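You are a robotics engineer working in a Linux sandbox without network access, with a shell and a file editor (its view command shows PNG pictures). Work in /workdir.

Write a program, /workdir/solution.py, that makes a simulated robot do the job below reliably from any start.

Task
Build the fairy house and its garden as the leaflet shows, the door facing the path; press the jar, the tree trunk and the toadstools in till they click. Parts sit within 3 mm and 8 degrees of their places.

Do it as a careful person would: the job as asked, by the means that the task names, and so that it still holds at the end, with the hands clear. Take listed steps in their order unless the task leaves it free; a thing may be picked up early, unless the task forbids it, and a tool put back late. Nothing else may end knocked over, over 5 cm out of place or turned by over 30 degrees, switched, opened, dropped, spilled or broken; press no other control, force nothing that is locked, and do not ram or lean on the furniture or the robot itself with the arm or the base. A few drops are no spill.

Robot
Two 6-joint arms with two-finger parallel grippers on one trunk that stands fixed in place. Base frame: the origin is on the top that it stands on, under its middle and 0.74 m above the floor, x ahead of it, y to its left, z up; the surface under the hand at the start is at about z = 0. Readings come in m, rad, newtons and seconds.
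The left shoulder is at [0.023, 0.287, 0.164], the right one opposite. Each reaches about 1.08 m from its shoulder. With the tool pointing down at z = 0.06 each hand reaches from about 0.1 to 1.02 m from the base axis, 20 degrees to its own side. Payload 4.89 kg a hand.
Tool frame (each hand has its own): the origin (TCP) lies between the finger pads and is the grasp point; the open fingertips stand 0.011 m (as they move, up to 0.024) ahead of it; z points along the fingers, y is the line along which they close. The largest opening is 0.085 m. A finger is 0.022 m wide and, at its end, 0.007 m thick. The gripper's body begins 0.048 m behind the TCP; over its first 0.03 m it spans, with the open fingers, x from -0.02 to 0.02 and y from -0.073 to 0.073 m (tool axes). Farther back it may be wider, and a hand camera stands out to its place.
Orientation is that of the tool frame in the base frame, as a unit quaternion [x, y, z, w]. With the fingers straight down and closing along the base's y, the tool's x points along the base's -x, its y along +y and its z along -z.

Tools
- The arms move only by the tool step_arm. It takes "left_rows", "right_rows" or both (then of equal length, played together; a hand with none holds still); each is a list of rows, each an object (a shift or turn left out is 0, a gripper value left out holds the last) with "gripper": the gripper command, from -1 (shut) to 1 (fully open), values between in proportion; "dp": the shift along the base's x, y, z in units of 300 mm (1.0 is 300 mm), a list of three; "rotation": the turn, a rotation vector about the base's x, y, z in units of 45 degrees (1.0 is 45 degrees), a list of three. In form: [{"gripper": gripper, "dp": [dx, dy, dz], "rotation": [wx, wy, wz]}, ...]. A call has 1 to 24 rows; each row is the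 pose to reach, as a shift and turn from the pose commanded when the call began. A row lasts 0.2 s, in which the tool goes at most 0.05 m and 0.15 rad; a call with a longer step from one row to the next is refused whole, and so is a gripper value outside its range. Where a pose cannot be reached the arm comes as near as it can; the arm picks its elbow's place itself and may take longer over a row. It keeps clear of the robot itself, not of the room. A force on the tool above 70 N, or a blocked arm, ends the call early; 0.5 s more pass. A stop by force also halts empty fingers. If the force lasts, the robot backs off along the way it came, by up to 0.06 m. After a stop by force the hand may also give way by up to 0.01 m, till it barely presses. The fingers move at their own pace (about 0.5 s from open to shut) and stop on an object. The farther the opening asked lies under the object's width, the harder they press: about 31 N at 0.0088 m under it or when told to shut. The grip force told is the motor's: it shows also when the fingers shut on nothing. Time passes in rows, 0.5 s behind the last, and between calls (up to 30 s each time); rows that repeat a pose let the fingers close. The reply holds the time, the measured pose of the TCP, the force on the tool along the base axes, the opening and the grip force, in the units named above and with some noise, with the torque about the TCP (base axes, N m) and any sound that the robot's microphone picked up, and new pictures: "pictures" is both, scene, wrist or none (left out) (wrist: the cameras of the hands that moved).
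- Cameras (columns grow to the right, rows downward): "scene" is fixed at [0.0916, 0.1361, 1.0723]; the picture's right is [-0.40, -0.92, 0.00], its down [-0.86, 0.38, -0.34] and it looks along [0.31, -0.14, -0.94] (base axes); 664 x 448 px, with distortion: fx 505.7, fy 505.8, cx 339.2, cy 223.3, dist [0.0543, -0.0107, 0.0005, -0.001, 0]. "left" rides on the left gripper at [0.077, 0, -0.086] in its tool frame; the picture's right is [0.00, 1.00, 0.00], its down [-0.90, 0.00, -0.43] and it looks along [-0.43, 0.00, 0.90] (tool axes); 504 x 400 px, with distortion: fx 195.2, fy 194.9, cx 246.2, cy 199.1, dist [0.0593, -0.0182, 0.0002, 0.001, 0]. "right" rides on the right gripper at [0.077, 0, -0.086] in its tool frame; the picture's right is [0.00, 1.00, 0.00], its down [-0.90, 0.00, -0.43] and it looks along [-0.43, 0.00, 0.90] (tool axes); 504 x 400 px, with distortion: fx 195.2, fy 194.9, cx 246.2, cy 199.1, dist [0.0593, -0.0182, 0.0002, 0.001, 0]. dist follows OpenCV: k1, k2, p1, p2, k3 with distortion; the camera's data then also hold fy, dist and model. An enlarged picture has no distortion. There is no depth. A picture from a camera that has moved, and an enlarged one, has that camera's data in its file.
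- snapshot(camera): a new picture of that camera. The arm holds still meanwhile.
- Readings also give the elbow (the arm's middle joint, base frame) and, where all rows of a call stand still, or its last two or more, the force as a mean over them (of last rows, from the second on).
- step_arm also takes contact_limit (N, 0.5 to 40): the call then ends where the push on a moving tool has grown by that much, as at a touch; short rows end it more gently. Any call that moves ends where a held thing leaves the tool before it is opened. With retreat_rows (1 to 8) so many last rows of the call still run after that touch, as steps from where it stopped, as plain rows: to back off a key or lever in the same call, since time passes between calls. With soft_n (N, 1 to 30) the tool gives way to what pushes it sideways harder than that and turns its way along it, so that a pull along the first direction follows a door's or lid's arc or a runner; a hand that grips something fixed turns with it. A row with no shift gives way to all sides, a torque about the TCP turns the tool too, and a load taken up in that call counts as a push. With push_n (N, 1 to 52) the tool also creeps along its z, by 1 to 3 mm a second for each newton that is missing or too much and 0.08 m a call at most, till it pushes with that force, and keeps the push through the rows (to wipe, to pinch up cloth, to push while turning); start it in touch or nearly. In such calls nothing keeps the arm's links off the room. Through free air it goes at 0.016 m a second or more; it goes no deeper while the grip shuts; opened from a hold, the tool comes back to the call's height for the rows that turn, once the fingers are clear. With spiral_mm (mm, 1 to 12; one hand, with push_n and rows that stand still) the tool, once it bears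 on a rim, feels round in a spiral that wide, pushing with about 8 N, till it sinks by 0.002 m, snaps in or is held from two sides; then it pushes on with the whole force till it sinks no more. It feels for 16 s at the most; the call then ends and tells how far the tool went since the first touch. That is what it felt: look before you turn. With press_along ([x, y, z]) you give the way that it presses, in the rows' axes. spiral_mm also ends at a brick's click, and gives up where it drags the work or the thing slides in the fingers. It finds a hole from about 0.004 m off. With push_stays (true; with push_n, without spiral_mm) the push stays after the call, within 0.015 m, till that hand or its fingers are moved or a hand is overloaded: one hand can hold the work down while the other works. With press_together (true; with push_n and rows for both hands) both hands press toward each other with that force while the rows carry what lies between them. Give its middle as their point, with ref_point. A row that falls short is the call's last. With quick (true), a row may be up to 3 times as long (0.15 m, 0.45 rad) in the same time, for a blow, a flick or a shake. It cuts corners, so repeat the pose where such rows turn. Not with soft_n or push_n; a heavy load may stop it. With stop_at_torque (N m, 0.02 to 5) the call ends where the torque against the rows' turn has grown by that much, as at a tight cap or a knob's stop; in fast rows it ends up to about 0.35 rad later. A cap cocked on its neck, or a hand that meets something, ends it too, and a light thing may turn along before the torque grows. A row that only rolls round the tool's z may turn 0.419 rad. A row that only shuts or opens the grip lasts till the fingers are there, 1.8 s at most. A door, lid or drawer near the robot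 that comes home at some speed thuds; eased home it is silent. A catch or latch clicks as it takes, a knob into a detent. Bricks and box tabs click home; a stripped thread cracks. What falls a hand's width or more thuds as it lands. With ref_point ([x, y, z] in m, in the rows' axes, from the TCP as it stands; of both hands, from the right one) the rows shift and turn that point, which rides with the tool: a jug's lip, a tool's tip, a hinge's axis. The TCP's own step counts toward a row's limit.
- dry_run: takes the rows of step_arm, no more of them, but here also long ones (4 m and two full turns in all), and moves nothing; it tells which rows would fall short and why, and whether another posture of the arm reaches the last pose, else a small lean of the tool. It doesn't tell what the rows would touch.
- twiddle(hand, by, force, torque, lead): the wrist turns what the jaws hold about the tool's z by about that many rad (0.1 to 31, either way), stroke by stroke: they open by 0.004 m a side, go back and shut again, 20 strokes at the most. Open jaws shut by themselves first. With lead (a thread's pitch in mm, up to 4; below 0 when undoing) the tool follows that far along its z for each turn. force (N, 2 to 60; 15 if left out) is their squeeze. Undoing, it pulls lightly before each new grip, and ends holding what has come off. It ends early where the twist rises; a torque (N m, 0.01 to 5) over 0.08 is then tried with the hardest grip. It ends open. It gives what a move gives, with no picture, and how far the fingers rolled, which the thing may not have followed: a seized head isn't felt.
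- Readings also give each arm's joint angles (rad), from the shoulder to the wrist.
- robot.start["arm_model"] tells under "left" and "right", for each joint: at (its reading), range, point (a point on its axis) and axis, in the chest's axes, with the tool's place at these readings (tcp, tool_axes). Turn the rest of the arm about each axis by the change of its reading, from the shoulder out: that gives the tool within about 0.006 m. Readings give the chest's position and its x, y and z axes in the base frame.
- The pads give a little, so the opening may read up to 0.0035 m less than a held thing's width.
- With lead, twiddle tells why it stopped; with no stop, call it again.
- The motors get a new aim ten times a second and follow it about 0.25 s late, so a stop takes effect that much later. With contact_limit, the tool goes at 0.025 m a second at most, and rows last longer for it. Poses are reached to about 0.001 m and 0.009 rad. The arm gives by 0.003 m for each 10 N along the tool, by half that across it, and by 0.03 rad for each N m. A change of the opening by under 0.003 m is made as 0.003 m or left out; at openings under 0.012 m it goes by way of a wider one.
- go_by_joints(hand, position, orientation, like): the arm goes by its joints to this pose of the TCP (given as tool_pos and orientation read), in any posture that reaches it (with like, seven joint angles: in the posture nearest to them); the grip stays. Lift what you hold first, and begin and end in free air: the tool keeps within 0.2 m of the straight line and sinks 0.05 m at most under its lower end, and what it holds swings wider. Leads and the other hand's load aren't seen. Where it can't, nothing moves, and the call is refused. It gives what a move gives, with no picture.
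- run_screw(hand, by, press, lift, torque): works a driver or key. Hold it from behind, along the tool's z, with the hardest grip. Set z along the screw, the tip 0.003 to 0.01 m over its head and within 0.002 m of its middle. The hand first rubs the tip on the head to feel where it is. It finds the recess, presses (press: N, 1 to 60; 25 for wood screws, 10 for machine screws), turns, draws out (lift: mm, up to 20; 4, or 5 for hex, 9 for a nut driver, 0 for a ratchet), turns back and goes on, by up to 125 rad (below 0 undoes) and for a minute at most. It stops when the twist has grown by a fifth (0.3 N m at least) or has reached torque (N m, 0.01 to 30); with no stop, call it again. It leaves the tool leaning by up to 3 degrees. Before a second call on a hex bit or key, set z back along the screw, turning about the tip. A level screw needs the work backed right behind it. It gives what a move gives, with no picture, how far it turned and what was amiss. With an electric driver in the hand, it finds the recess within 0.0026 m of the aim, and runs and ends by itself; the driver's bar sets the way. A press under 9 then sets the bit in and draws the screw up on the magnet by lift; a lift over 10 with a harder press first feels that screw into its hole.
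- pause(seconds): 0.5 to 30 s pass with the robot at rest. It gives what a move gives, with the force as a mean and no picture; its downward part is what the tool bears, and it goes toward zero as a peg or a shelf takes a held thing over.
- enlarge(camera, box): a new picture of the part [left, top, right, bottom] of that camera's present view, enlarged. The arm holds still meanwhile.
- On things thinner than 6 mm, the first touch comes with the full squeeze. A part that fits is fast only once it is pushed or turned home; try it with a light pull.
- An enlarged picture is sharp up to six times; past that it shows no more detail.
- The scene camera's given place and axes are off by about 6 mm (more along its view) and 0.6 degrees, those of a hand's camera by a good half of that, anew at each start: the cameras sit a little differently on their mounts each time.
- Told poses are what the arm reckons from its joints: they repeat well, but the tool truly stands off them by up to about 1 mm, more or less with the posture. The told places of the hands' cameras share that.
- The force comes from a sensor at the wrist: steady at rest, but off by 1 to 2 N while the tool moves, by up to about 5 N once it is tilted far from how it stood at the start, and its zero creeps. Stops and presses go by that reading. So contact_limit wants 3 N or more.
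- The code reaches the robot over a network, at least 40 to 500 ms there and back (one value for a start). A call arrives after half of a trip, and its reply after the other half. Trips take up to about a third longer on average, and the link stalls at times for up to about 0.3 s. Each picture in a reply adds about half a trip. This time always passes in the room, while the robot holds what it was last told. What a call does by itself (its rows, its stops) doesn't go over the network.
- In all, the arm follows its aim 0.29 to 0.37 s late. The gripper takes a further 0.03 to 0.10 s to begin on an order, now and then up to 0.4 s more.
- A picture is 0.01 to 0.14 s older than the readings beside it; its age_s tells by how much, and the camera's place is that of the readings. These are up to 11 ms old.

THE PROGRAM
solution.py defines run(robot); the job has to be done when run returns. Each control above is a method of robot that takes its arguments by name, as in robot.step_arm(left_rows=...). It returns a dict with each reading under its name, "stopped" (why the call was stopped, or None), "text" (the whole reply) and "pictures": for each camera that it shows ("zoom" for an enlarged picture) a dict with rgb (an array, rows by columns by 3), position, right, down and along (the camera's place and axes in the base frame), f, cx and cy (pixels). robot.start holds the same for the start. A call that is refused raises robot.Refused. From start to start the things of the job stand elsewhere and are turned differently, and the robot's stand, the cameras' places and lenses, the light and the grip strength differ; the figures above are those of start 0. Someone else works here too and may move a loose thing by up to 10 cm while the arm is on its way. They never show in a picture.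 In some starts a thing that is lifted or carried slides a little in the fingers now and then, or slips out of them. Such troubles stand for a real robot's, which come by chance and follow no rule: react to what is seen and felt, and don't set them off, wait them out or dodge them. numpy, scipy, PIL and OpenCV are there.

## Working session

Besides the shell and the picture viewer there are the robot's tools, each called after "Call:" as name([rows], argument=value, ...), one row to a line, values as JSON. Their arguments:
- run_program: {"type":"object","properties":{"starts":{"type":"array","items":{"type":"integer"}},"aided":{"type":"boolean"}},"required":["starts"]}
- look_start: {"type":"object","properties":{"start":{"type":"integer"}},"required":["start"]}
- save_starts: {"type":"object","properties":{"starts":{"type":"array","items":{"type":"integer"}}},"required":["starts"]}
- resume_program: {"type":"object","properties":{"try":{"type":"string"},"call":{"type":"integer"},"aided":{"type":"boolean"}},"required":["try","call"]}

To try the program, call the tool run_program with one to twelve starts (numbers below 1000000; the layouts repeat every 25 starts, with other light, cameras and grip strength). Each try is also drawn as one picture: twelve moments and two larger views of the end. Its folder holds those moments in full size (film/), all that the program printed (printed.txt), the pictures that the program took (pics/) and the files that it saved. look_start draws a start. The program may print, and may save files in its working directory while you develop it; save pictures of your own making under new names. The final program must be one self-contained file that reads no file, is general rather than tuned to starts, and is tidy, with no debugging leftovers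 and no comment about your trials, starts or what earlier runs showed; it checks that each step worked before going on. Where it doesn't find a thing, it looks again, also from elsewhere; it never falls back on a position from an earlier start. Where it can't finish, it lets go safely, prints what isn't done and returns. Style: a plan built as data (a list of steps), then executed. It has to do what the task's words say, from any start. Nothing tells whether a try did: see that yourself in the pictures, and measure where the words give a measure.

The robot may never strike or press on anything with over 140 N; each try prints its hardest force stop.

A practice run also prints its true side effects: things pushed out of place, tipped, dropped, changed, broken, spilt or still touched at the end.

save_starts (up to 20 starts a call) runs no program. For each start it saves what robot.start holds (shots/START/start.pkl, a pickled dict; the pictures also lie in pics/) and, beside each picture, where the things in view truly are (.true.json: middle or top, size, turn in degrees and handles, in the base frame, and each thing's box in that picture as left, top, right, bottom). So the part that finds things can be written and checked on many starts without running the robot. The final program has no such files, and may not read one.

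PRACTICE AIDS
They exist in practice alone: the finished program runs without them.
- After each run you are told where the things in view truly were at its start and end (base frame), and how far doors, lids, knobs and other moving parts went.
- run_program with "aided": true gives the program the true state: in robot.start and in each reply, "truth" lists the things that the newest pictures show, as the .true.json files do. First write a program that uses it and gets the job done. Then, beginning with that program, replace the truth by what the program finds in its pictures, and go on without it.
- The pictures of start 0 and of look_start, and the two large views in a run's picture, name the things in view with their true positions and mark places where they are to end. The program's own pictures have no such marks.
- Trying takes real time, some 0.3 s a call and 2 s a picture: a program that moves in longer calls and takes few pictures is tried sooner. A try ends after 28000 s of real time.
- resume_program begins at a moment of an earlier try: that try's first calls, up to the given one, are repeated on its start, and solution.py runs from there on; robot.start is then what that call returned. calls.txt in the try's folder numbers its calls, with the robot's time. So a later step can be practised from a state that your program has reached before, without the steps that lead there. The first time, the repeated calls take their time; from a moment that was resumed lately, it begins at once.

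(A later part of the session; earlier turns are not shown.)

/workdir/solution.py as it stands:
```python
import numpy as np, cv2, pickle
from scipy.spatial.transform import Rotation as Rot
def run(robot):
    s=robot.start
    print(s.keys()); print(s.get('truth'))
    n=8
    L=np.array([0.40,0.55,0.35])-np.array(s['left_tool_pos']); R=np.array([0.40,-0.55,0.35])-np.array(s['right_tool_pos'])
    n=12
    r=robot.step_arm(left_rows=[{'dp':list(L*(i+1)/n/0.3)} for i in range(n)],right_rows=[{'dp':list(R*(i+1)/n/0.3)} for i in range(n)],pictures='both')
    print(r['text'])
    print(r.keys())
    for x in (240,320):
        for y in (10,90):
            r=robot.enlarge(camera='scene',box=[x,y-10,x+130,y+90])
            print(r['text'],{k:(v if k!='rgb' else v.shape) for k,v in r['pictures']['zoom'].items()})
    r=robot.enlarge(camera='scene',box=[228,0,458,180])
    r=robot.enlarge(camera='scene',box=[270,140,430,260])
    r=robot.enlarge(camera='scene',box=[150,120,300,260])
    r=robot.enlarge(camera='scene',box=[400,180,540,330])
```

View /workdir/dev/a.png

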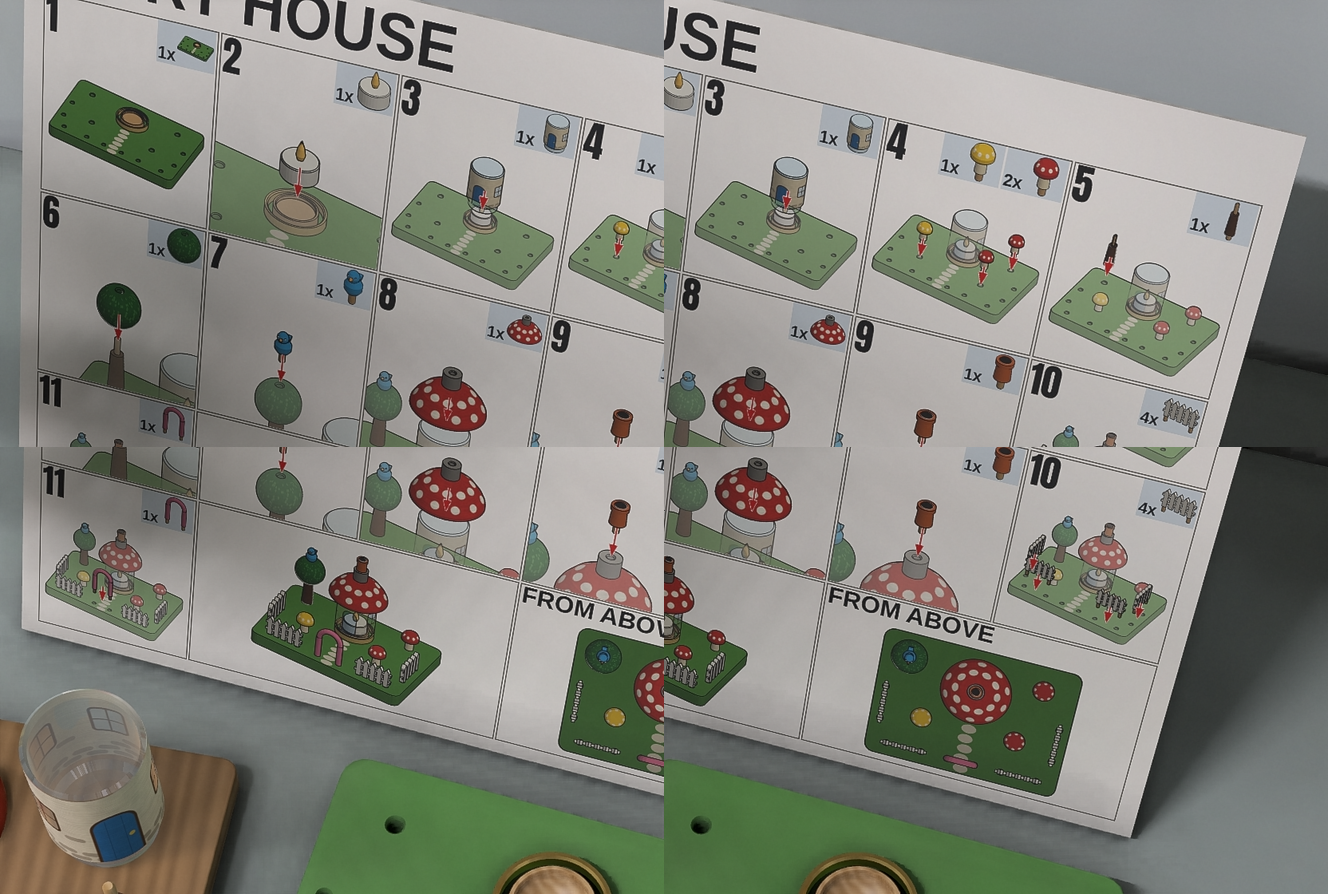

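View /workdir/runs/004_start5/film.png

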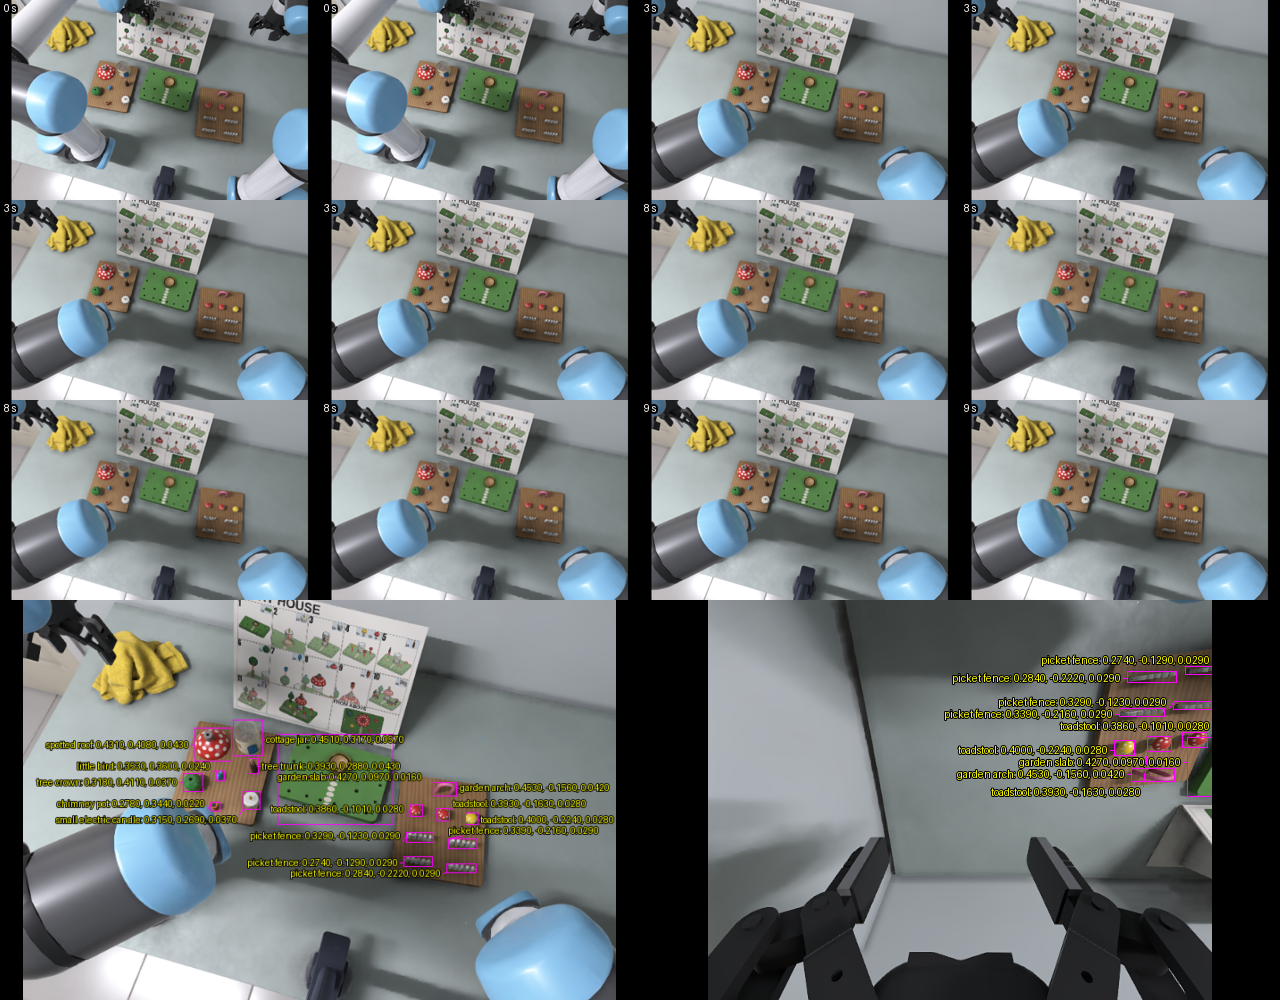

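```bash
cd /workdir; cat > dev/xlib.py <<'E'
import numpy as np, cv2, pickle, json, os
from scipy.spatial.transform import Rotation as Rot
DOWN=np.diag([-1.,1.,-1.])
def rz(a): return Rot.from_euler('z',a,degrees=True).as_matrix()
def ry(a): return Rot.from_euler('y',a,degrees=True).as_matrix()
def rx(a): return Rot.from_euler('x',a,degrees=True).as_matrix()
def tool(yaw=0,pitch=0): return rz(yaw)@ry(pitch)@DOWN   # pitch>0: fingers point back toward the camera side
CAM=np.array([0.077,0,-0.086]); ALONG=np.array([-0.4328,0,0.9015])
class X:
    def __init__(s,robot):
        s.robot=robot; s.last=robot.start; s.n=0; s.log=[]
    def pose(s,h):
        return np.array(s.last[h+'_tool_pos']),Rot.from_quat(s.last[h+'_orientation']).as_matrix()
    def move(s,h,p=None,R=None,grip=None,step=0.04,rstep=0.13,hold=0,**kw):
        p0,R0=s.pose(h)
        p=p0 if p is None else np.array(p,float); R=R0 if R is None else R
        d=p-p0; w=Rot.from_matrix(R@R0.T).as_rotvec()
        n=int(max(1,np.ceil(np.linalg.norm(d)/step),np.ceil(np.linalg.norm(w)/rstep)))
        if n+hold>24:
            s.move(h,p0+d/2,Rot.from_rotvec(w/2).as_matrix()@R0,grip,step,rstep)
            return s.move(h,p,R,grip,step,rstep,hold,**kw)
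        rows=[]
        for i in range(n+hold):
            f=min(1,(i+1)/n); row={'dp':list(d*f/0.3),'rotation':list(w*f/(np.pi/4))}
            if grip is not None: row['gripper']=float(np.clip(grip/0.085*2-1,-1,1))
            rows.append(row)
        s.last=s.robot.step_arm(**{h+'_rows':rows},**kw)
        if s.last['stopped']: print('STOP',s.last['stopped'])
        return s.last
    def grip(s,h,w):
        s.last=s.robot.step_arm(**{h+'_rows':[{'gripper':float(np.clip(w/0.085*2-1,-1,1))}]})
        print('grip',h,w,s.last[h+'_width'],s.last[h+'_gripper_force'])
    def look(s,h,target,dist,yaw=0,pitch=0):
        R=tool(yaw,pitch); p=np.array(target)-R@(CAM+ALONG*dist)
        return s.move(h,p,R,hold=1)
    def zoom(s,cam,name,c=(252,200),k=3):
        W,H=(664,448) if cam=='scene' else (504,400)
        b=[c[0]-W/2/k,c[1]-H/2/k,c[0]+W/2/k,c[1]+H/2/k]
        r=s.robot.enlarge(camera=cam,box=[int(round(x)) for x in b]); z=r['pictures']['zoom']
        s.save(name,z,r); return z
    def snap(s,cam,name):
        r=s.robot.snapshot(camera=cam); z=r['pictures'][cam]; s.save(name,z,r); return z
    def save(s,name,z,r):
        d=dict(z); d['reading']={k:v for k,v in r.items() if k!='pictures'}; d['last']={k:v for k,v in s.last.items() if k!='pictures'}
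        pickle.dump(d,open(name+'.pkl','wb'))
    def things(s,name): return [t for t in s.robot.start['truth'] if name in t['name']]
def project(z,P):
    d=np.array(P)-z['position']; q=np.array([d@z['right'],d@z['down']])/(d@z['along'])
    return q*z['f']+[z['cx'],z['cy']]
E
cat > dev/e1.py <<'E'
def run(robot):
    x=X(robot)
    x.move('right',[0.40,-0.45,0.3])
    slab=np.array(x.things('slab')[0]['centre'])
    x.move('left',[0.42,0.12,0.28])
    x.look('left',slab,0.26,0,25.6); print(x.last['text'])
    x.snap('left','slab_top'); x.zoom('left','slab_top_z',k=2.2); x.zoom('left','slab_ring',c=(246,225),k=6)
    x.move('left',[0.35,0.12,0.25],tool(0,0))
    x.look('left',[0.6,0.05,0.10],0.28,0,-25)
    x.snap('left','leaf')
    for i,c in enumerate([(180,130),(250,130),(320,130),(180,190),(250,190),(320,190)]): x.zoom('left',f'leaf{i}',c=c,k=5)
    x.look('left',[0.36,0.35,0.04],0.24,0,0)
    x.snap('left','lb')
    for n in ['candle','roof','pot','crown','bird','jar','trunk']:
        z=x.robot.start
        P=x.things(n)[0]['centre']
        p,R=x.pose('left'); cam=dict(position=p+R@CAM,right=R[:,1],down=R@np.array([-0.9015,0,-0.4328]),along=R@ALONG,f=195.2,cx=246.2,cy=199.1)
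        x.zoom('left','p_'+n,c=project(cam,P),k=4 if n in('roof','jar') else 6)
    x.move('left',[0.4,0.45,0.3],tool())
    x.look('right',[0.37,-0.17,0.03],0.22,0,0)
    x.snap('right','rb')
    for n in ['fence','arch','toadstool']:
        P=x.things(n)[0]['centre']
        p,R=x.pose('right'); cam=dict(position=p+R@CAM,right=R[:,1],down=R@np.array([-0.9015,0,-0.4328]),along=R@ALONG,f=195.2,cx=246.2,cy=199.1)
        x.zoom('right','p_'+n,c=project(cam,P),k=5)
E
cat dev/xlib.py dev/e1.py > solution.py
cat > dev/show.py <<'E'
import sys,pickle,cv2,numpy as np
# show.py out.png cols scale files...
out=sys.argv[1]; cols=int(sys.argv[2]); sc=float(sys.argv[3]); ims=[]
for f in sys.argv[4:]:
    im=pickle.load(open(f,'rb'))['rgb'][:,:,::-1].copy() if f.endswith('.pkl') else cv2.imread(f)
    if sc!=1: im=cv2.resize(im,None,fx=sc,fy=sc,interpolation=cv2.INTER_AREA if sc<1 else cv2.INTER_CUBIC)
    cv2.putText(im,f.split('/')[-1][:-4],(3,14),0,0.5,(0,255,255),1); ims.append(im)
H=max(i.shape[0] for i in ims); W=max(i.shape[1] for i in ims)
ims=[cv2.copyMakeBorder(i,0,H-i.shape[0],0,W-i.shape[1],0) for i in ims]
while len(ims)%cols: ims.append(np.zeros_like(ims[0]))
cv2.imwrite(out,np.vstack([np.hstack(ims[i:i+cols]) for i in range(0,len(ims),cols)]))
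E
```

```text
(no output)
```

Call:
run_program(starts=[5], aided=true)

```text
start 5: the program ran to its end; ended at 32 s after 30 calls; force stops 0; side effects: none; picture: runs/005_start5/film.png
truly, at the start (base frame, m): garden slab middle [0.427, 0.097, 0.016], turned -92.0 degrees; small electric candle middle [0.315, 0.269, 0.037], turned -151.0 degrees; spotted roof middle [0.431, 0.408, 0.043], turned 94.0 degrees; chimney pot middle [0.278, 0.344, 0.022], turned 94.0 degrees; tree crown middle [0.318, 0.411, 0.037], turned 94.0 degrees; little bird middle [0.353, 0.36, 0.024], turned -86.0 degrees; picket fence middle [0.274, -0.129, 0.029], turned -84.0 degrees; picket fence middle [0.284, -0.222, 0.029], turned -84.0 degrees; picket fence middle [0.329, -0.123, 0.029], turned -84.0 degrees; picket fence middle [0.339, -0.216, 0.029], turned -84.0 degrees; garden arch middle [0.453, -0.156, 0.042], turned -84.0 degrees; cottage jar middle [0.451, 0.317, 0.057], turned -51.0 degrees; tree trunk middle [0.393, 0.288, 0.043], turned 94.0 degrees; toadstool middle [0.386, -0.101, 0.028], turned 96.0 degrees; toadstool middle [0.393, -0.163, 0.028], turned 96.0 degrees; toadstool middle [0.4, -0.224, 0.028], turned 96.0 degrees
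truly, at the end (base frame, m): garden slab middle [0.427, 0.097, 0.016], turned -92.0 degrees; small electric candle middle [0.315, 0.269, 0.037], turned -151.0 degrees; spotted roof middle [0.431, 0.408, 0.043], turned 94.0 degrees; chimney pot middle [0.278, 0.344, 0.022], turned 94.0 degrees; tree crown middle [0.318, 0.411, 0.037], turned 94.0 degrees; little bird middle [0.353, 0.36, 0.024], turned -86.0 degrees; picket fence middle [0.274, -0.129, 0.029], turned -84.0 degrees; picket fence middle [0.284, -0.222, 0.029], turned -84.0 degrees; picket fence middle [0.329, -0.123, 0.029], turned -84.0 degrees; picket fence middle [0.339, -0.216, 0.029], turned -84.0 degrees; garden arch middle [0.453, -0.156, 0.042], turned -84.0 degrees; cottage jar middle [0.451, 0.317, 0.057], turned -51.0 degrees; tree trunk middle [0.393, 0.288, 0.043], turned 94.0 degrees; toadstool middle [0.386, -0.101, 0.028], turned 96.0 degrees; toadstool middle [0.393, -0.163, 0.028], turned 96.0 degrees; toadstool middle [0.4, -0.224, 0.028], turned 96.0 degrees
t: 6.9
left_tool_pos: [0.4598, 0.0971, 0.1654]
left_orientation: [0.001, 0.975, -0.001, -0.224]
left_force: [0.5, 0.8, -0.1]
left_ft_torque: [-0.11, 0.06, 0.04]
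left_width: 0.0852
left_gripper_force: 0.0
left_joint angles: [0.344, 0.309, 0.0, 1.639, 1.52, 1.424, 0.307]
left_elbow: [0.179, 0.3699, 0.5691]
right_tool_pos: [0.4001, -0.4502, 0.2998]
right_orientation: [0.0, 1.0, 0.0, 0.0]
right_force: [0.5, 0.1, -0.2]
right_ft_torque: [-0.01, 0.07, 0.01]
right_width: 0.0852
right_gripper_force: 0.0
right_joint angles: [-0.49, -0.431, 0.0, 2.023, 1.592, 1.571, -0.49]
right_elbow: [-0.0931, -0.3301, 0.5499]
left joints allow a turn about the tool's z of: [3.316, -2.618]
chest position: [0.0001, -0.0002, 0.1639]
chest axes: [[1.0, -0.0001, 0.0], [0.0001, 1.0, 0.0], [0.0, 0.0, 1.0]]
```

```bash
cd /workdir; ls runs/005_start5 runs/005_start5/*/ | head -100 | tr '\n' ' '; D=runs/005_start5; python3 dev/show.py dev/a.png 3 1 $D/slab_top.pkl $D/slab_top_z.pkl $D/slab_ring.pkl $D/leaf.pkl $D/lb.pkl $D/rb.pkl
```

```text
runs/005_start5: calls.txt film film.png lb.pkl leaf.pkl leaf0.pkl leaf1.pkl leaf2.pkl leaf3.pkl leaf4.pkl leaf5.pkl p_arch.pkl p_bird.pkl p_candle.pkl p_crown.pkl p_fence.pkl p_jar.pkl p_pot.pkl p_roof.pkl p_toadstool.pkl p_trunk.pkl pics printed.txt rb.pkl slab_ring.pkl slab_top.pkl slab_top_z.pkl solution.py  runs/005_start5/film/: 00_0s.png 01_7s.png 02_7s.png 03_13s.png 04_13s.png 05_20s.png 06_20s.png 07_27s.png 08_27s.png 09_32s.png 10_32s.png 11_32s.png  runs/005_start5/pics/: 000_left.json 000_left.png 000_right.json 000_right.png 000_scene.json 000_scene.png 005_left.json 005_left.png 006_zoom.json 006_zoom.png 007_zoom.json 007_zoom.png 011_left.json 011_left.png 012_zoom.json 012_zoom.png 013_zoom.json 013_zoom.png 014_zoom.json 014_zoom.png 015_zoom.json 015_zoom.png 016_zoom.json 016_zoom.png 017_zoom.json 017_zoom.png 020_left.json 020_left.png 021_zoom.json 021_zoom.png 022_zoom.json 022_zoom.png 023_zoom.json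 023_zoom.png 024_zoom.json 024_zoom.png 025_zoom.json 025_zoom.png 026_zoom.json 026_zoom.png 027_zoom.json 027_zoom.png 031_right.json 031_right.png 032_zoom.json 032_zoom.png 033_zoom.json 033_zoom.png 034_zoom.json 034_zoom.png 
```

View /workdir/dev/a.png

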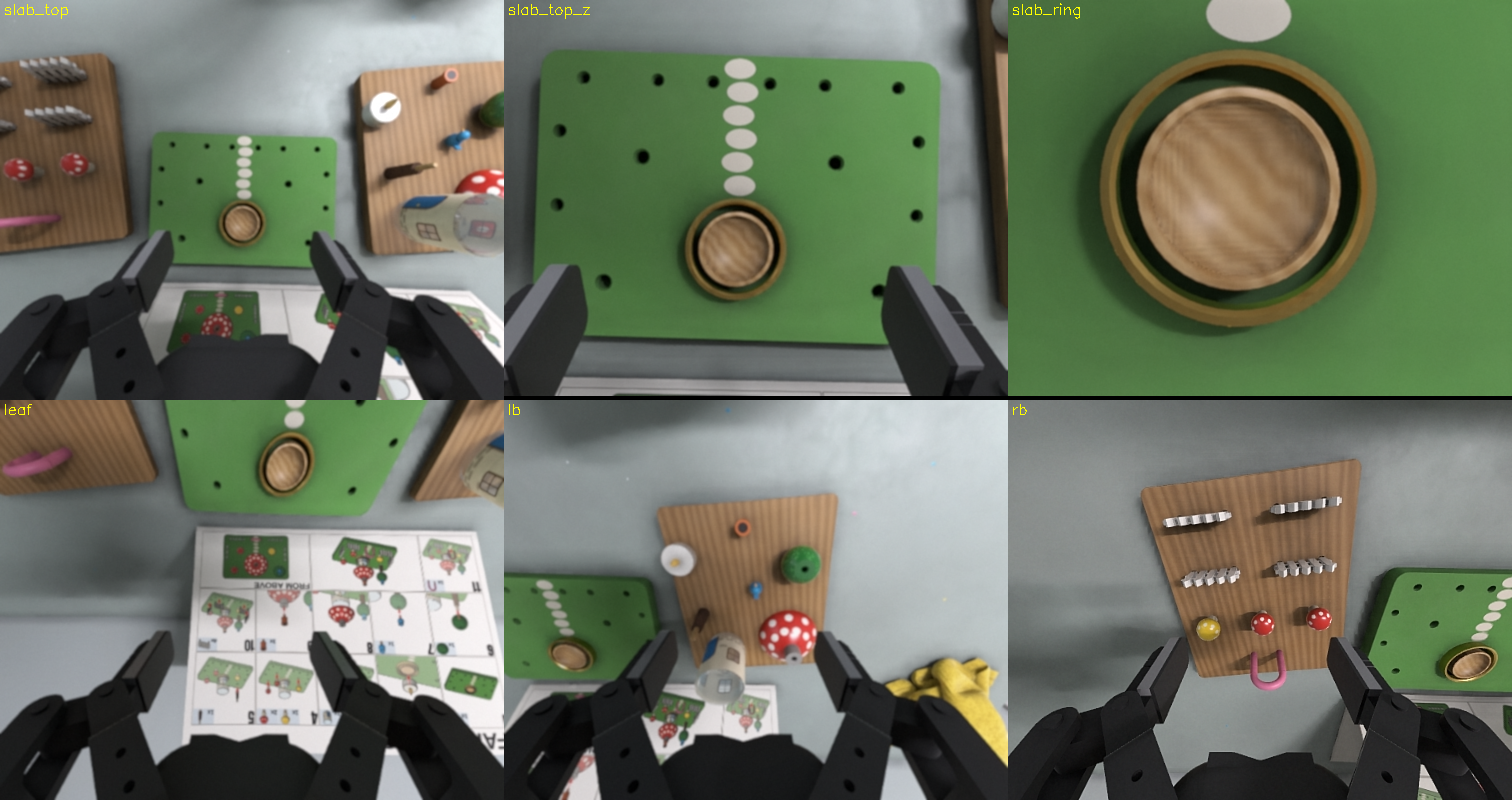

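```bash
cd /workdir; D=runs/005_start5; python3 dev/show.py dev/a.png 4 0.8 $D/p_*.pkl; python3 - <<'E'
import pickle,cv2,numpy as np
ims=[pickle.load(open(f'runs/005_start5/leaf{i}.pkl','rb'))['rgb'][::-1,::-1,::-1] for i in range(6)]
cv2.imwrite('dev/b.png',np.vstack([np.hstack(ims[5:2:-1]),np.hstack(ims[2::-1])]))
E
```

```text
(no output)
```

View /workdir/dev/a.png

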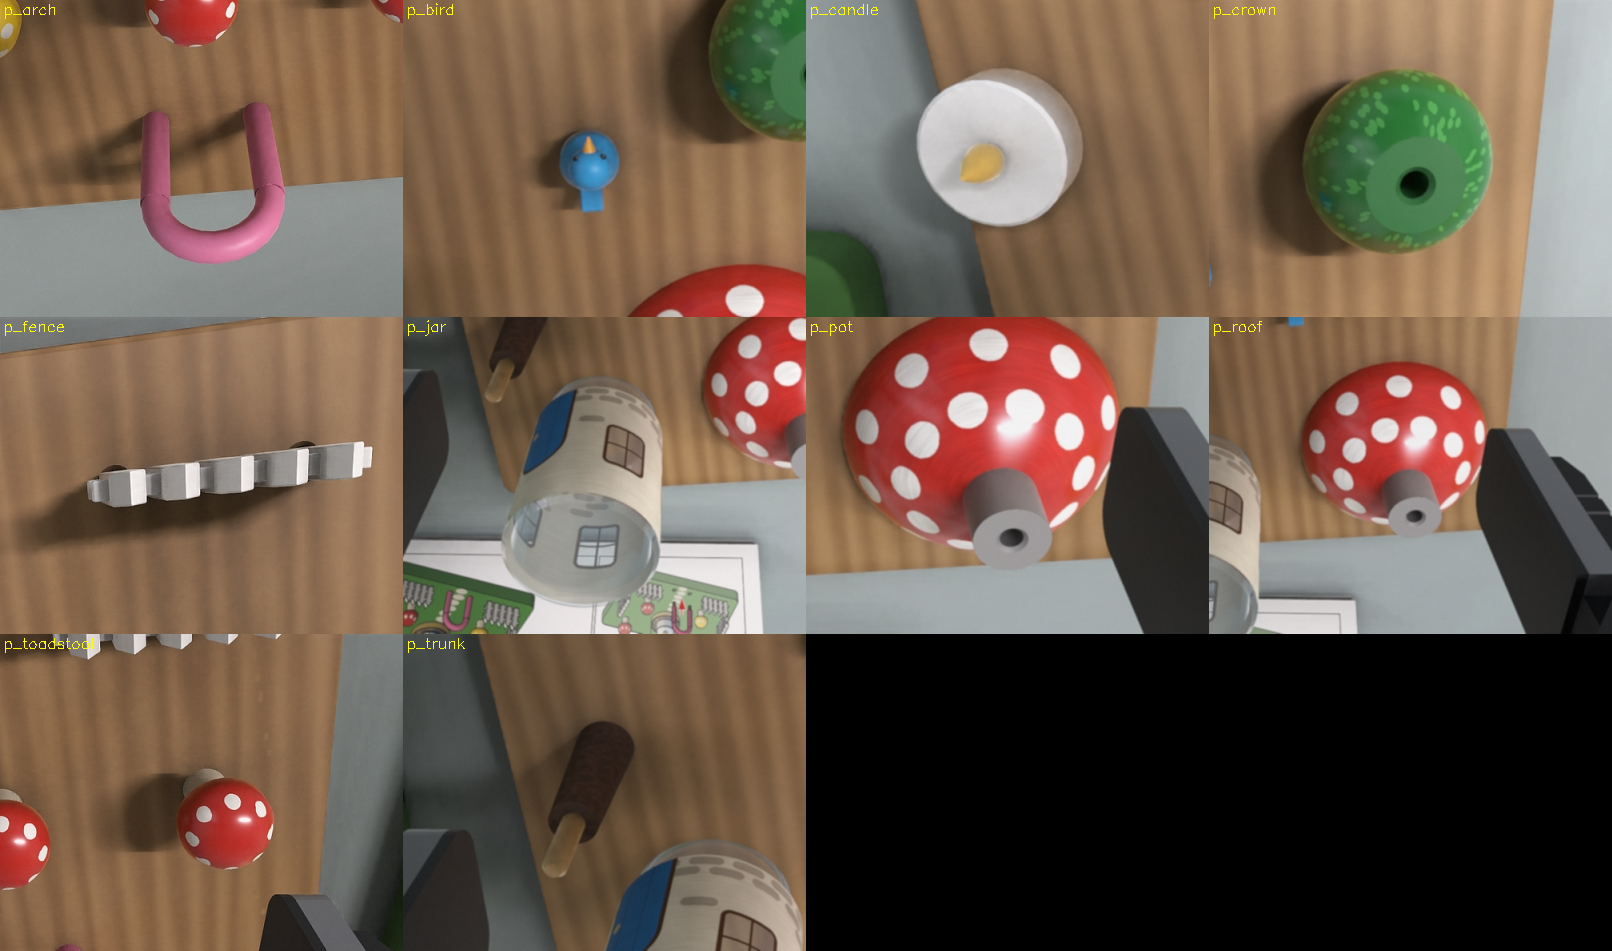

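View /workdir/dev/b.png

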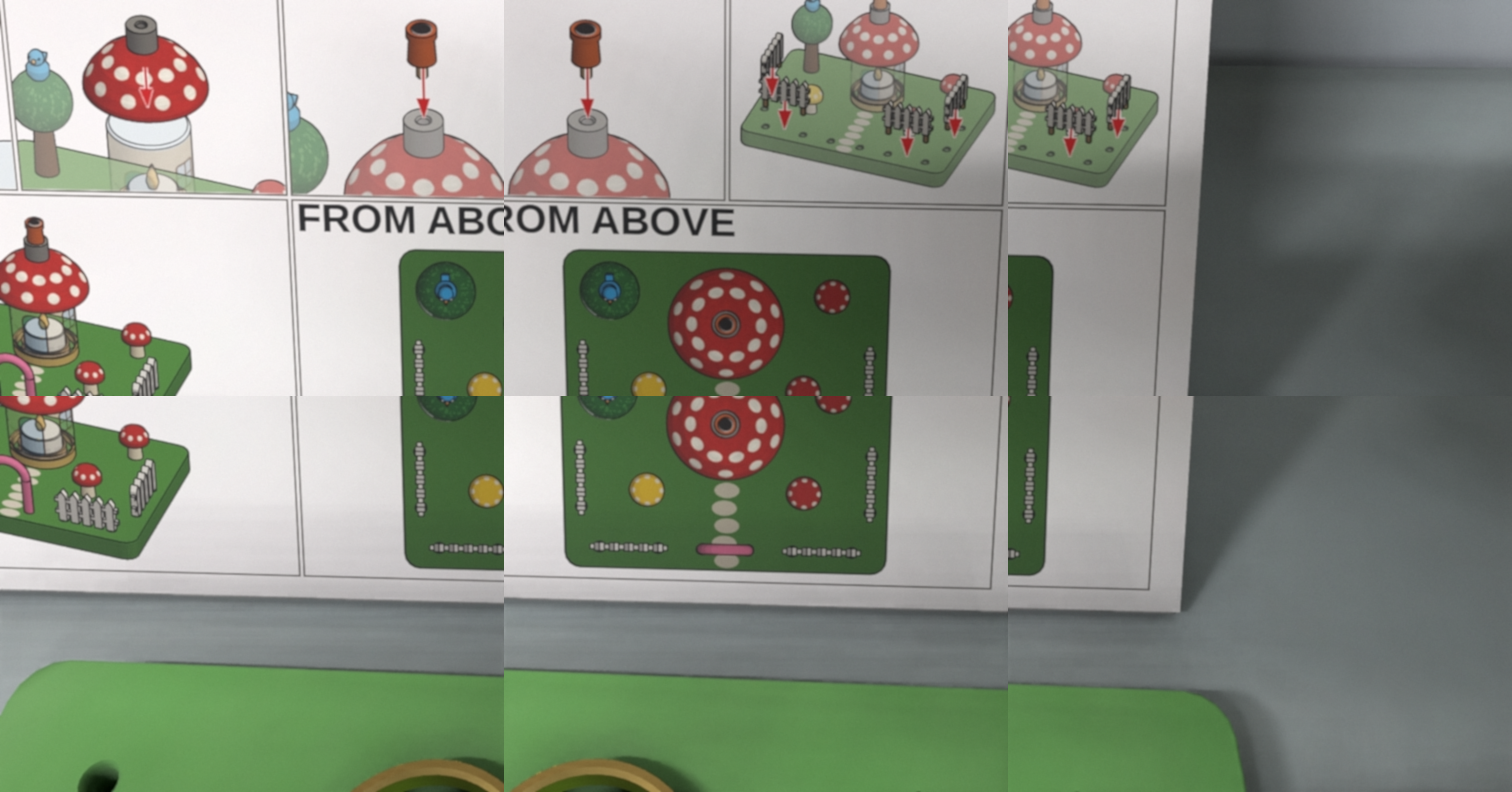

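```bash
cd /workdir; cat > dev/e2.py <<'E'
def run(robot):
    x=X(robot)
    x.move('right',[0.40,-0.3,0.3])
    x.move('left',[0.40,0.3,0.28])
    S=np.array([0.36,0.08,0.22])
    x.look('right',S+[0,0,-0.03],0.17,90,-64.4); print(x.last['right_tool_pos'],x.last['right_joint angles'])
    for n,tipz,op,dy in [('candle',0.024,0.05,0),('pot',0.026,0.035,0),('bird',0.023,0.035,0),('bird',0.023,0.035,90),('crown',0.031,0.06,0),('trunk',0.045,0.035,0),('roof',0.058,0.04,0),('jar',0.066,0.08,0)]:
        t=x.things(n)[0]; P=np.array(t['centre']); yaw=4+dy
        if n=='jar': yaw=-60
        z=tipz+0.024
        x.move('left',[P[0],P[1],0.16],tool(yaw),grip=op,hold=1)
        x.move('left',[P[0],P[1],z],tool(yaw),step=0.02,hold=1)
        x.grip('left',0 if n!='jar' else 0.05)
        pg=x.pose('left')[0]
        x.zoom('left','in_%s%d'%(n,dy),c=(246,235),k=3)
        x.move('left',[pg[0],pg[1],0.18],step=0.02)
        x.move('left',S,tool(-90),hold=1)
        x.zoom('right','side_%s%d'%(n,dy),c=(246,199),k=3)
        x.move('left',[pg[0],pg[1],0.18],tool(yaw),hold=1)
        x.move('left',pg+[0,0,0.02],tool(yaw),hold=1)
        x.move('left',pg,tool(yaw),contact_limit=6,hold=1); print(n,pg,x.last['left_tool_pos'],x.last['left_force'])
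        x.grip('left',op)
        x.move('left',[pg[0],pg[1],0.18],step=0.03)
    x.move('left',[0.4,0.4,0.3],tool())
    x.move('right',[0.40,-0.2,0.25],tool())
    S=np.array([0.36,-0.02,0.22])
    x.look('left',S+[0,0,-0.03],0.17,-90,-64.4)
    for n,tipz,op,dy,sy in [('toadstool',0.034,0.04,0,90),('fence',0.032,0.025,90,0),('fence',0.032,0.025,90,90),('arch',0.055,0.03,90,0),('arch',0.055,0.03,90,90)]:
        t=x.things(n)[0]; P=np.array(t['centre']); yaw=6+dy
        z=tipz+0.024
        x.move('right',[P[0],P[1],0.16],tool(yaw),grip=op,hold=1)
        x.move('right',[P[0],P[1],z],tool(yaw),step=0.02,hold=1)
        x.grip('right',0)
        pg=x.pose('right')[0]
        x.zoom('right','in_%s%d'%(n,sy),c=(246,235),k=3)
        x.move('right',[pg[0],pg[1],0.18],step=0.02)
        x.move('right',S,tool(sy),hold=1)
        x.zoom('left','side_%s%d'%(n,sy),c=(246,199),k=3)
        x.move('right',[pg[0],pg[1],0.18],tool(yaw),hold=1)
        x.move('right',pg+[0,0,0.02],tool(yaw),hold=1)
        x.move('right',pg,tool(yaw),contact_limit=6,hold=1); print(n,pg,x.last['right_tool_pos'],x.last['right_force'])
        x.grip('right',op)
        x.move('right',[pg[0],pg[1],0.18],step=0.03)
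    print(x.last['text'])
E
cat dev/xlib.py dev/e2.py > solution.py
```

```text
(no output)
```

Call:
run_program(starts=[5], aided=true)

```text
start 5: the program ran to its end; ended at 329 s after 163 calls; force stops 0; side effects: none; picture: runs/006_start5/film.png
truly, at the start (base frame, m): garden slab middle [0.427, 0.097, 0.016], turned -92.0 degrees; small electric candle middle [0.315, 0.269, 0.037], turned -151.0 degrees; spotted roof middle [0.431, 0.408, 0.043], turned 94.0 degrees; chimney pot middle [0.278, 0.344, 0.022], turned 94.0 degrees; tree crown middle [0.318, 0.411, 0.037], turned 94.0 degrees; little bird middle [0.353, 0.36, 0.024], turned -86.0 degrees; picket fence middle [0.274, -0.129, 0.029], turned -84.0 degrees; picket fence middle [0.284, -0.222, 0.029], turned -84.0 degrees; picket fence middle [0.329, -0.123, 0.029], turned -84.0 degrees; picket fence middle [0.339, -0.216, 0.029], turned -84.0 degrees; garden arch middle [0.453, -0.156, 0.042], turned -84.0 degrees; cottage jar middle [0.451, 0.317, 0.057], turned -51.0 degrees; tree trunk middle [0.393, 0.288, 0.043], turned 94.0 degrees; toadstool middle [0.386, -0.101, 0.028], turned 96.0 degrees; toadstool middle [0.393, -0.163, 0.028], turned 96.0 degrees; toadstool middle [0.4, -0.224, 0.028], turned 96.0 degrees
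truly, at the end (base frame, m): garden slab middle [0.427, 0.097, 0.016], turned -92.0 degrees; small electric candle middle [0.31, 0.268, 0.037], turned -150.0 degrees; spotted roof middle [0.427, 0.408, 0.043], turned 95.0 degrees; chimney pot middle [0.273, 0.344, 0.022], turned 95.0 degrees; picket fence middle [0.274, -0.128, 0.029], turned -84.0 degrees; picket fence middle [0.284, -0.222, 0.029], turned -84.0 degrees; picket fence middle [0.329, -0.122, 0.029], turned -84.0 degrees; picket fence middle [0.339, -0.216, 0.029], turned -84.0 degrees; garden arch middle [0.453, -0.156, 0.042], turned -84.0 degrees; cottage jar middle [0.464, 0.233, 0.045], turned -1.0 degrees; tree trunk middle [0.377, 0.285, 0.045], turned 109.0 degrees; toadstool middle [0.386, -0.101, 0.028], turned 96.0 degrees; toadstool middle [0.393, -0.163, 0.028], turned 96.0 degrees; toadstool middle [0.4, -0.224, 0.028], turned 96.0 degrees; garden board middle [0.369, -0.165, 0.009], turned -84.0 degrees; fairy house leaflet middle [0.641, 0.187, 0.133], turned -91.0 degrees
he tool changed by as much as was asked; the commanded pose now lies on the row's line, as far along as the tool got
bird [0.3534 0.3601 0.0475] [0.3536, 0.3595, 0.0477] [-0.2, 0.6, 0.6]
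grip left 0.035 0.0356 0.1
grip left 0 0.0224 33.7
bird [0.3539 0.3599 0.0473] [0.3534, 0.3598, 0.0478] [-2.1, 0.9, 0.8]
grip left 0.035 0.0348 0.0
grip left 0 0.0428 34.3
crown [0.3182 0.4111 0.0549] [0.3181, 0.4107, 0.0552] [0.3, 0.4, 0.2]
grip left 0.06 0.0601 0.0
grip left 0 0.0 23.9
STOP stopped in row 3 (left hand): the held thing left the tool; the commanded pose is now the measured one
trunk [0.3942 0.2885 0.0703] [0.3944, 0.2891, 0.0701] [0.5, 0.6, 0.4]
grip left 0.035 0.0348 0.1
grip left 0 0.0208 34.0
roof [0.4311 0.408  0.0823] [0.4305, 0.4079, 0.0824] [0.1, 0.7, 0.4]
grip left 0.04 0.04 0.0
grip left 0.05 0.0501 0.1
jar [0.451  0.3167 0.0903] [0.4507, 0.3168, 0.0905] [0.0, 0.3, 0.1]
grip left 0.08 0.08 0.0
grip right 0 0.026 34.0
toadstool [ 0.3861 -0.1009  0.0584] [0.3861, -0.1019, 0.0587] [0.5, -0.4, 0.6]
grip right 0.04 0.0404 0.1
grip right 0 0.0064 33.3
STOP stopped in row 1 (right hand): the force on the tool changed by as much as was asked; the commanded pose now lies on the row's line, as far along as the tool got
fence [ 0.2744 -0.1289  0.0562] [0.2743, -0.1287, 0.0659] [0.5, 0.2, -0.4]
grip right 0.025 0.0248 0.1
grip right 0 0.0064 33.5
fence [ 0.2735 -0.1291  0.0561] [0.2739, -0.1289, 0.0561] [0.0, 0.2, 0.5]
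grip right 0.025 0.0248 0.0
grip right 0 0.0081 34.2
arch [ 0.4526 -0.1557  0.0796] [0.4528, -0.1558, 0.0796] [0.9, -0.3, 0.9]
grip right 0.03 0.03 0.1
grip right 0 0.0081 33.9
arch [ 0.4532 -0.1557  0.0791] [0.4527, -0.1552, 0.0794] [0.4, -0.9, 1.1]
grip right 0.03 0.03 0.0
t: 328.4
left_tool_pos: [0.3602, 0.0392, 0.2216]
left_orientation: [0.597, 0.6, -0.376, 0.377]
left_force: [1.7, 0.9, -0.5]
left_ft_torque: [-0.08, 0.12, -0.06]
left_width: 0.08
left_gripper_force: 0.1
left_joint angles: [0.093, -0.145, 0.0, 2.503, 2.555, 0.457, -1.351]
left_elbow: [-0.0021, 0.419, 0.5849]
right_tool_pos: [0.453, -0.1561, 0.1796]
right_orientation: [0.742, -0.67, 0.003, -0.001]
right_force: [0.7, 0.0, -0.2]
right_ft_torque: [0.02, 0.09, 0.01]
right_width: 0.03
right_gripper_force: 0.0
right_joint angles: [0.307, -0.002, 0.0, 2.016, 2.018, 1.576, -1.365]
right_elbow: [0.0571, -0.4139, 0.5891]
right joints allow a turn about the tool's z of: [4.363, -1.571]
chest position: [0.0, -0.0002, 0.1639]
chest axes: [[1.0, 0.0, 0.0], [0.0, 1.0, 0.0], [0.0, 0.0, 1.0]]
```

```bash
cd /workdir; D=runs/006_start5; head -20 $D/printed.txt | cut -c1-200; python3 dev/show.py dev/a.png 5 0.7 $D/side_*.pkl;  python3 dev/show.py dev/b.png 5 0.6 $D/in_*.pkl
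```

```text
[0.3599, 0.0212, 0.2223] [0.274, 0.052, 0.0, 2.435, 3.005, 0.522, -0.988]
grip left 0 0.036 33.8
STOP stopped in row 2 (left hand): the force on the tool changed by as much as was asked; the commanded pose now lies on the row's line, as far along as the tool got
candle [0.3145 0.2687 0.048 ] [0.3143, 0.2685, 0.048] [0.5, 0.2, 0.3]
grip left 0.05 0.0504 0.0
grip left 0 0.046 33.1
STOP stopped in row 3 (left hand): the held thing left the tool; the commanded pose is now the measured one
STOP stopped in row 1 (left hand): the force on the tool changed by as much as was asked; the commanded pose now lies on the row's line, as far along as the tool got
pot [0.433  0.4083 0.0646] [0.4331, 0.4079, 0.0813] [0.2, 0.1, 0.5]
grip left 0.035 0.0348 0.1
grip left 0 0.016 34.0
STOP stopped in row 2 (left hand): the force on the tool changed by as much as was asked; the commanded pose now lies on the row's line, as far along as the tool got
bird [0.3534 0.3601 0.0475] [0.3536, 0.3595, 0.0477] [-0.2, 0.6, 0.6]
grip left 0.035 0.0356 0.1
grip left 0 0.0224 33.7
bird [0.3539 0.3599 0.0473] [0.3534, 0.3598, 0.0478] [-2.1, 0.9, 0.8]
grip left 0.035 0.0348 0.0
grip left 0 0.0428 34.3
crown [0.3182 0.4111 0.0549] [0.3181, 0.4107, 0.0552] [0.3, 0.4, 0.2]
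grip left 0.06 0.0601 0.0
```

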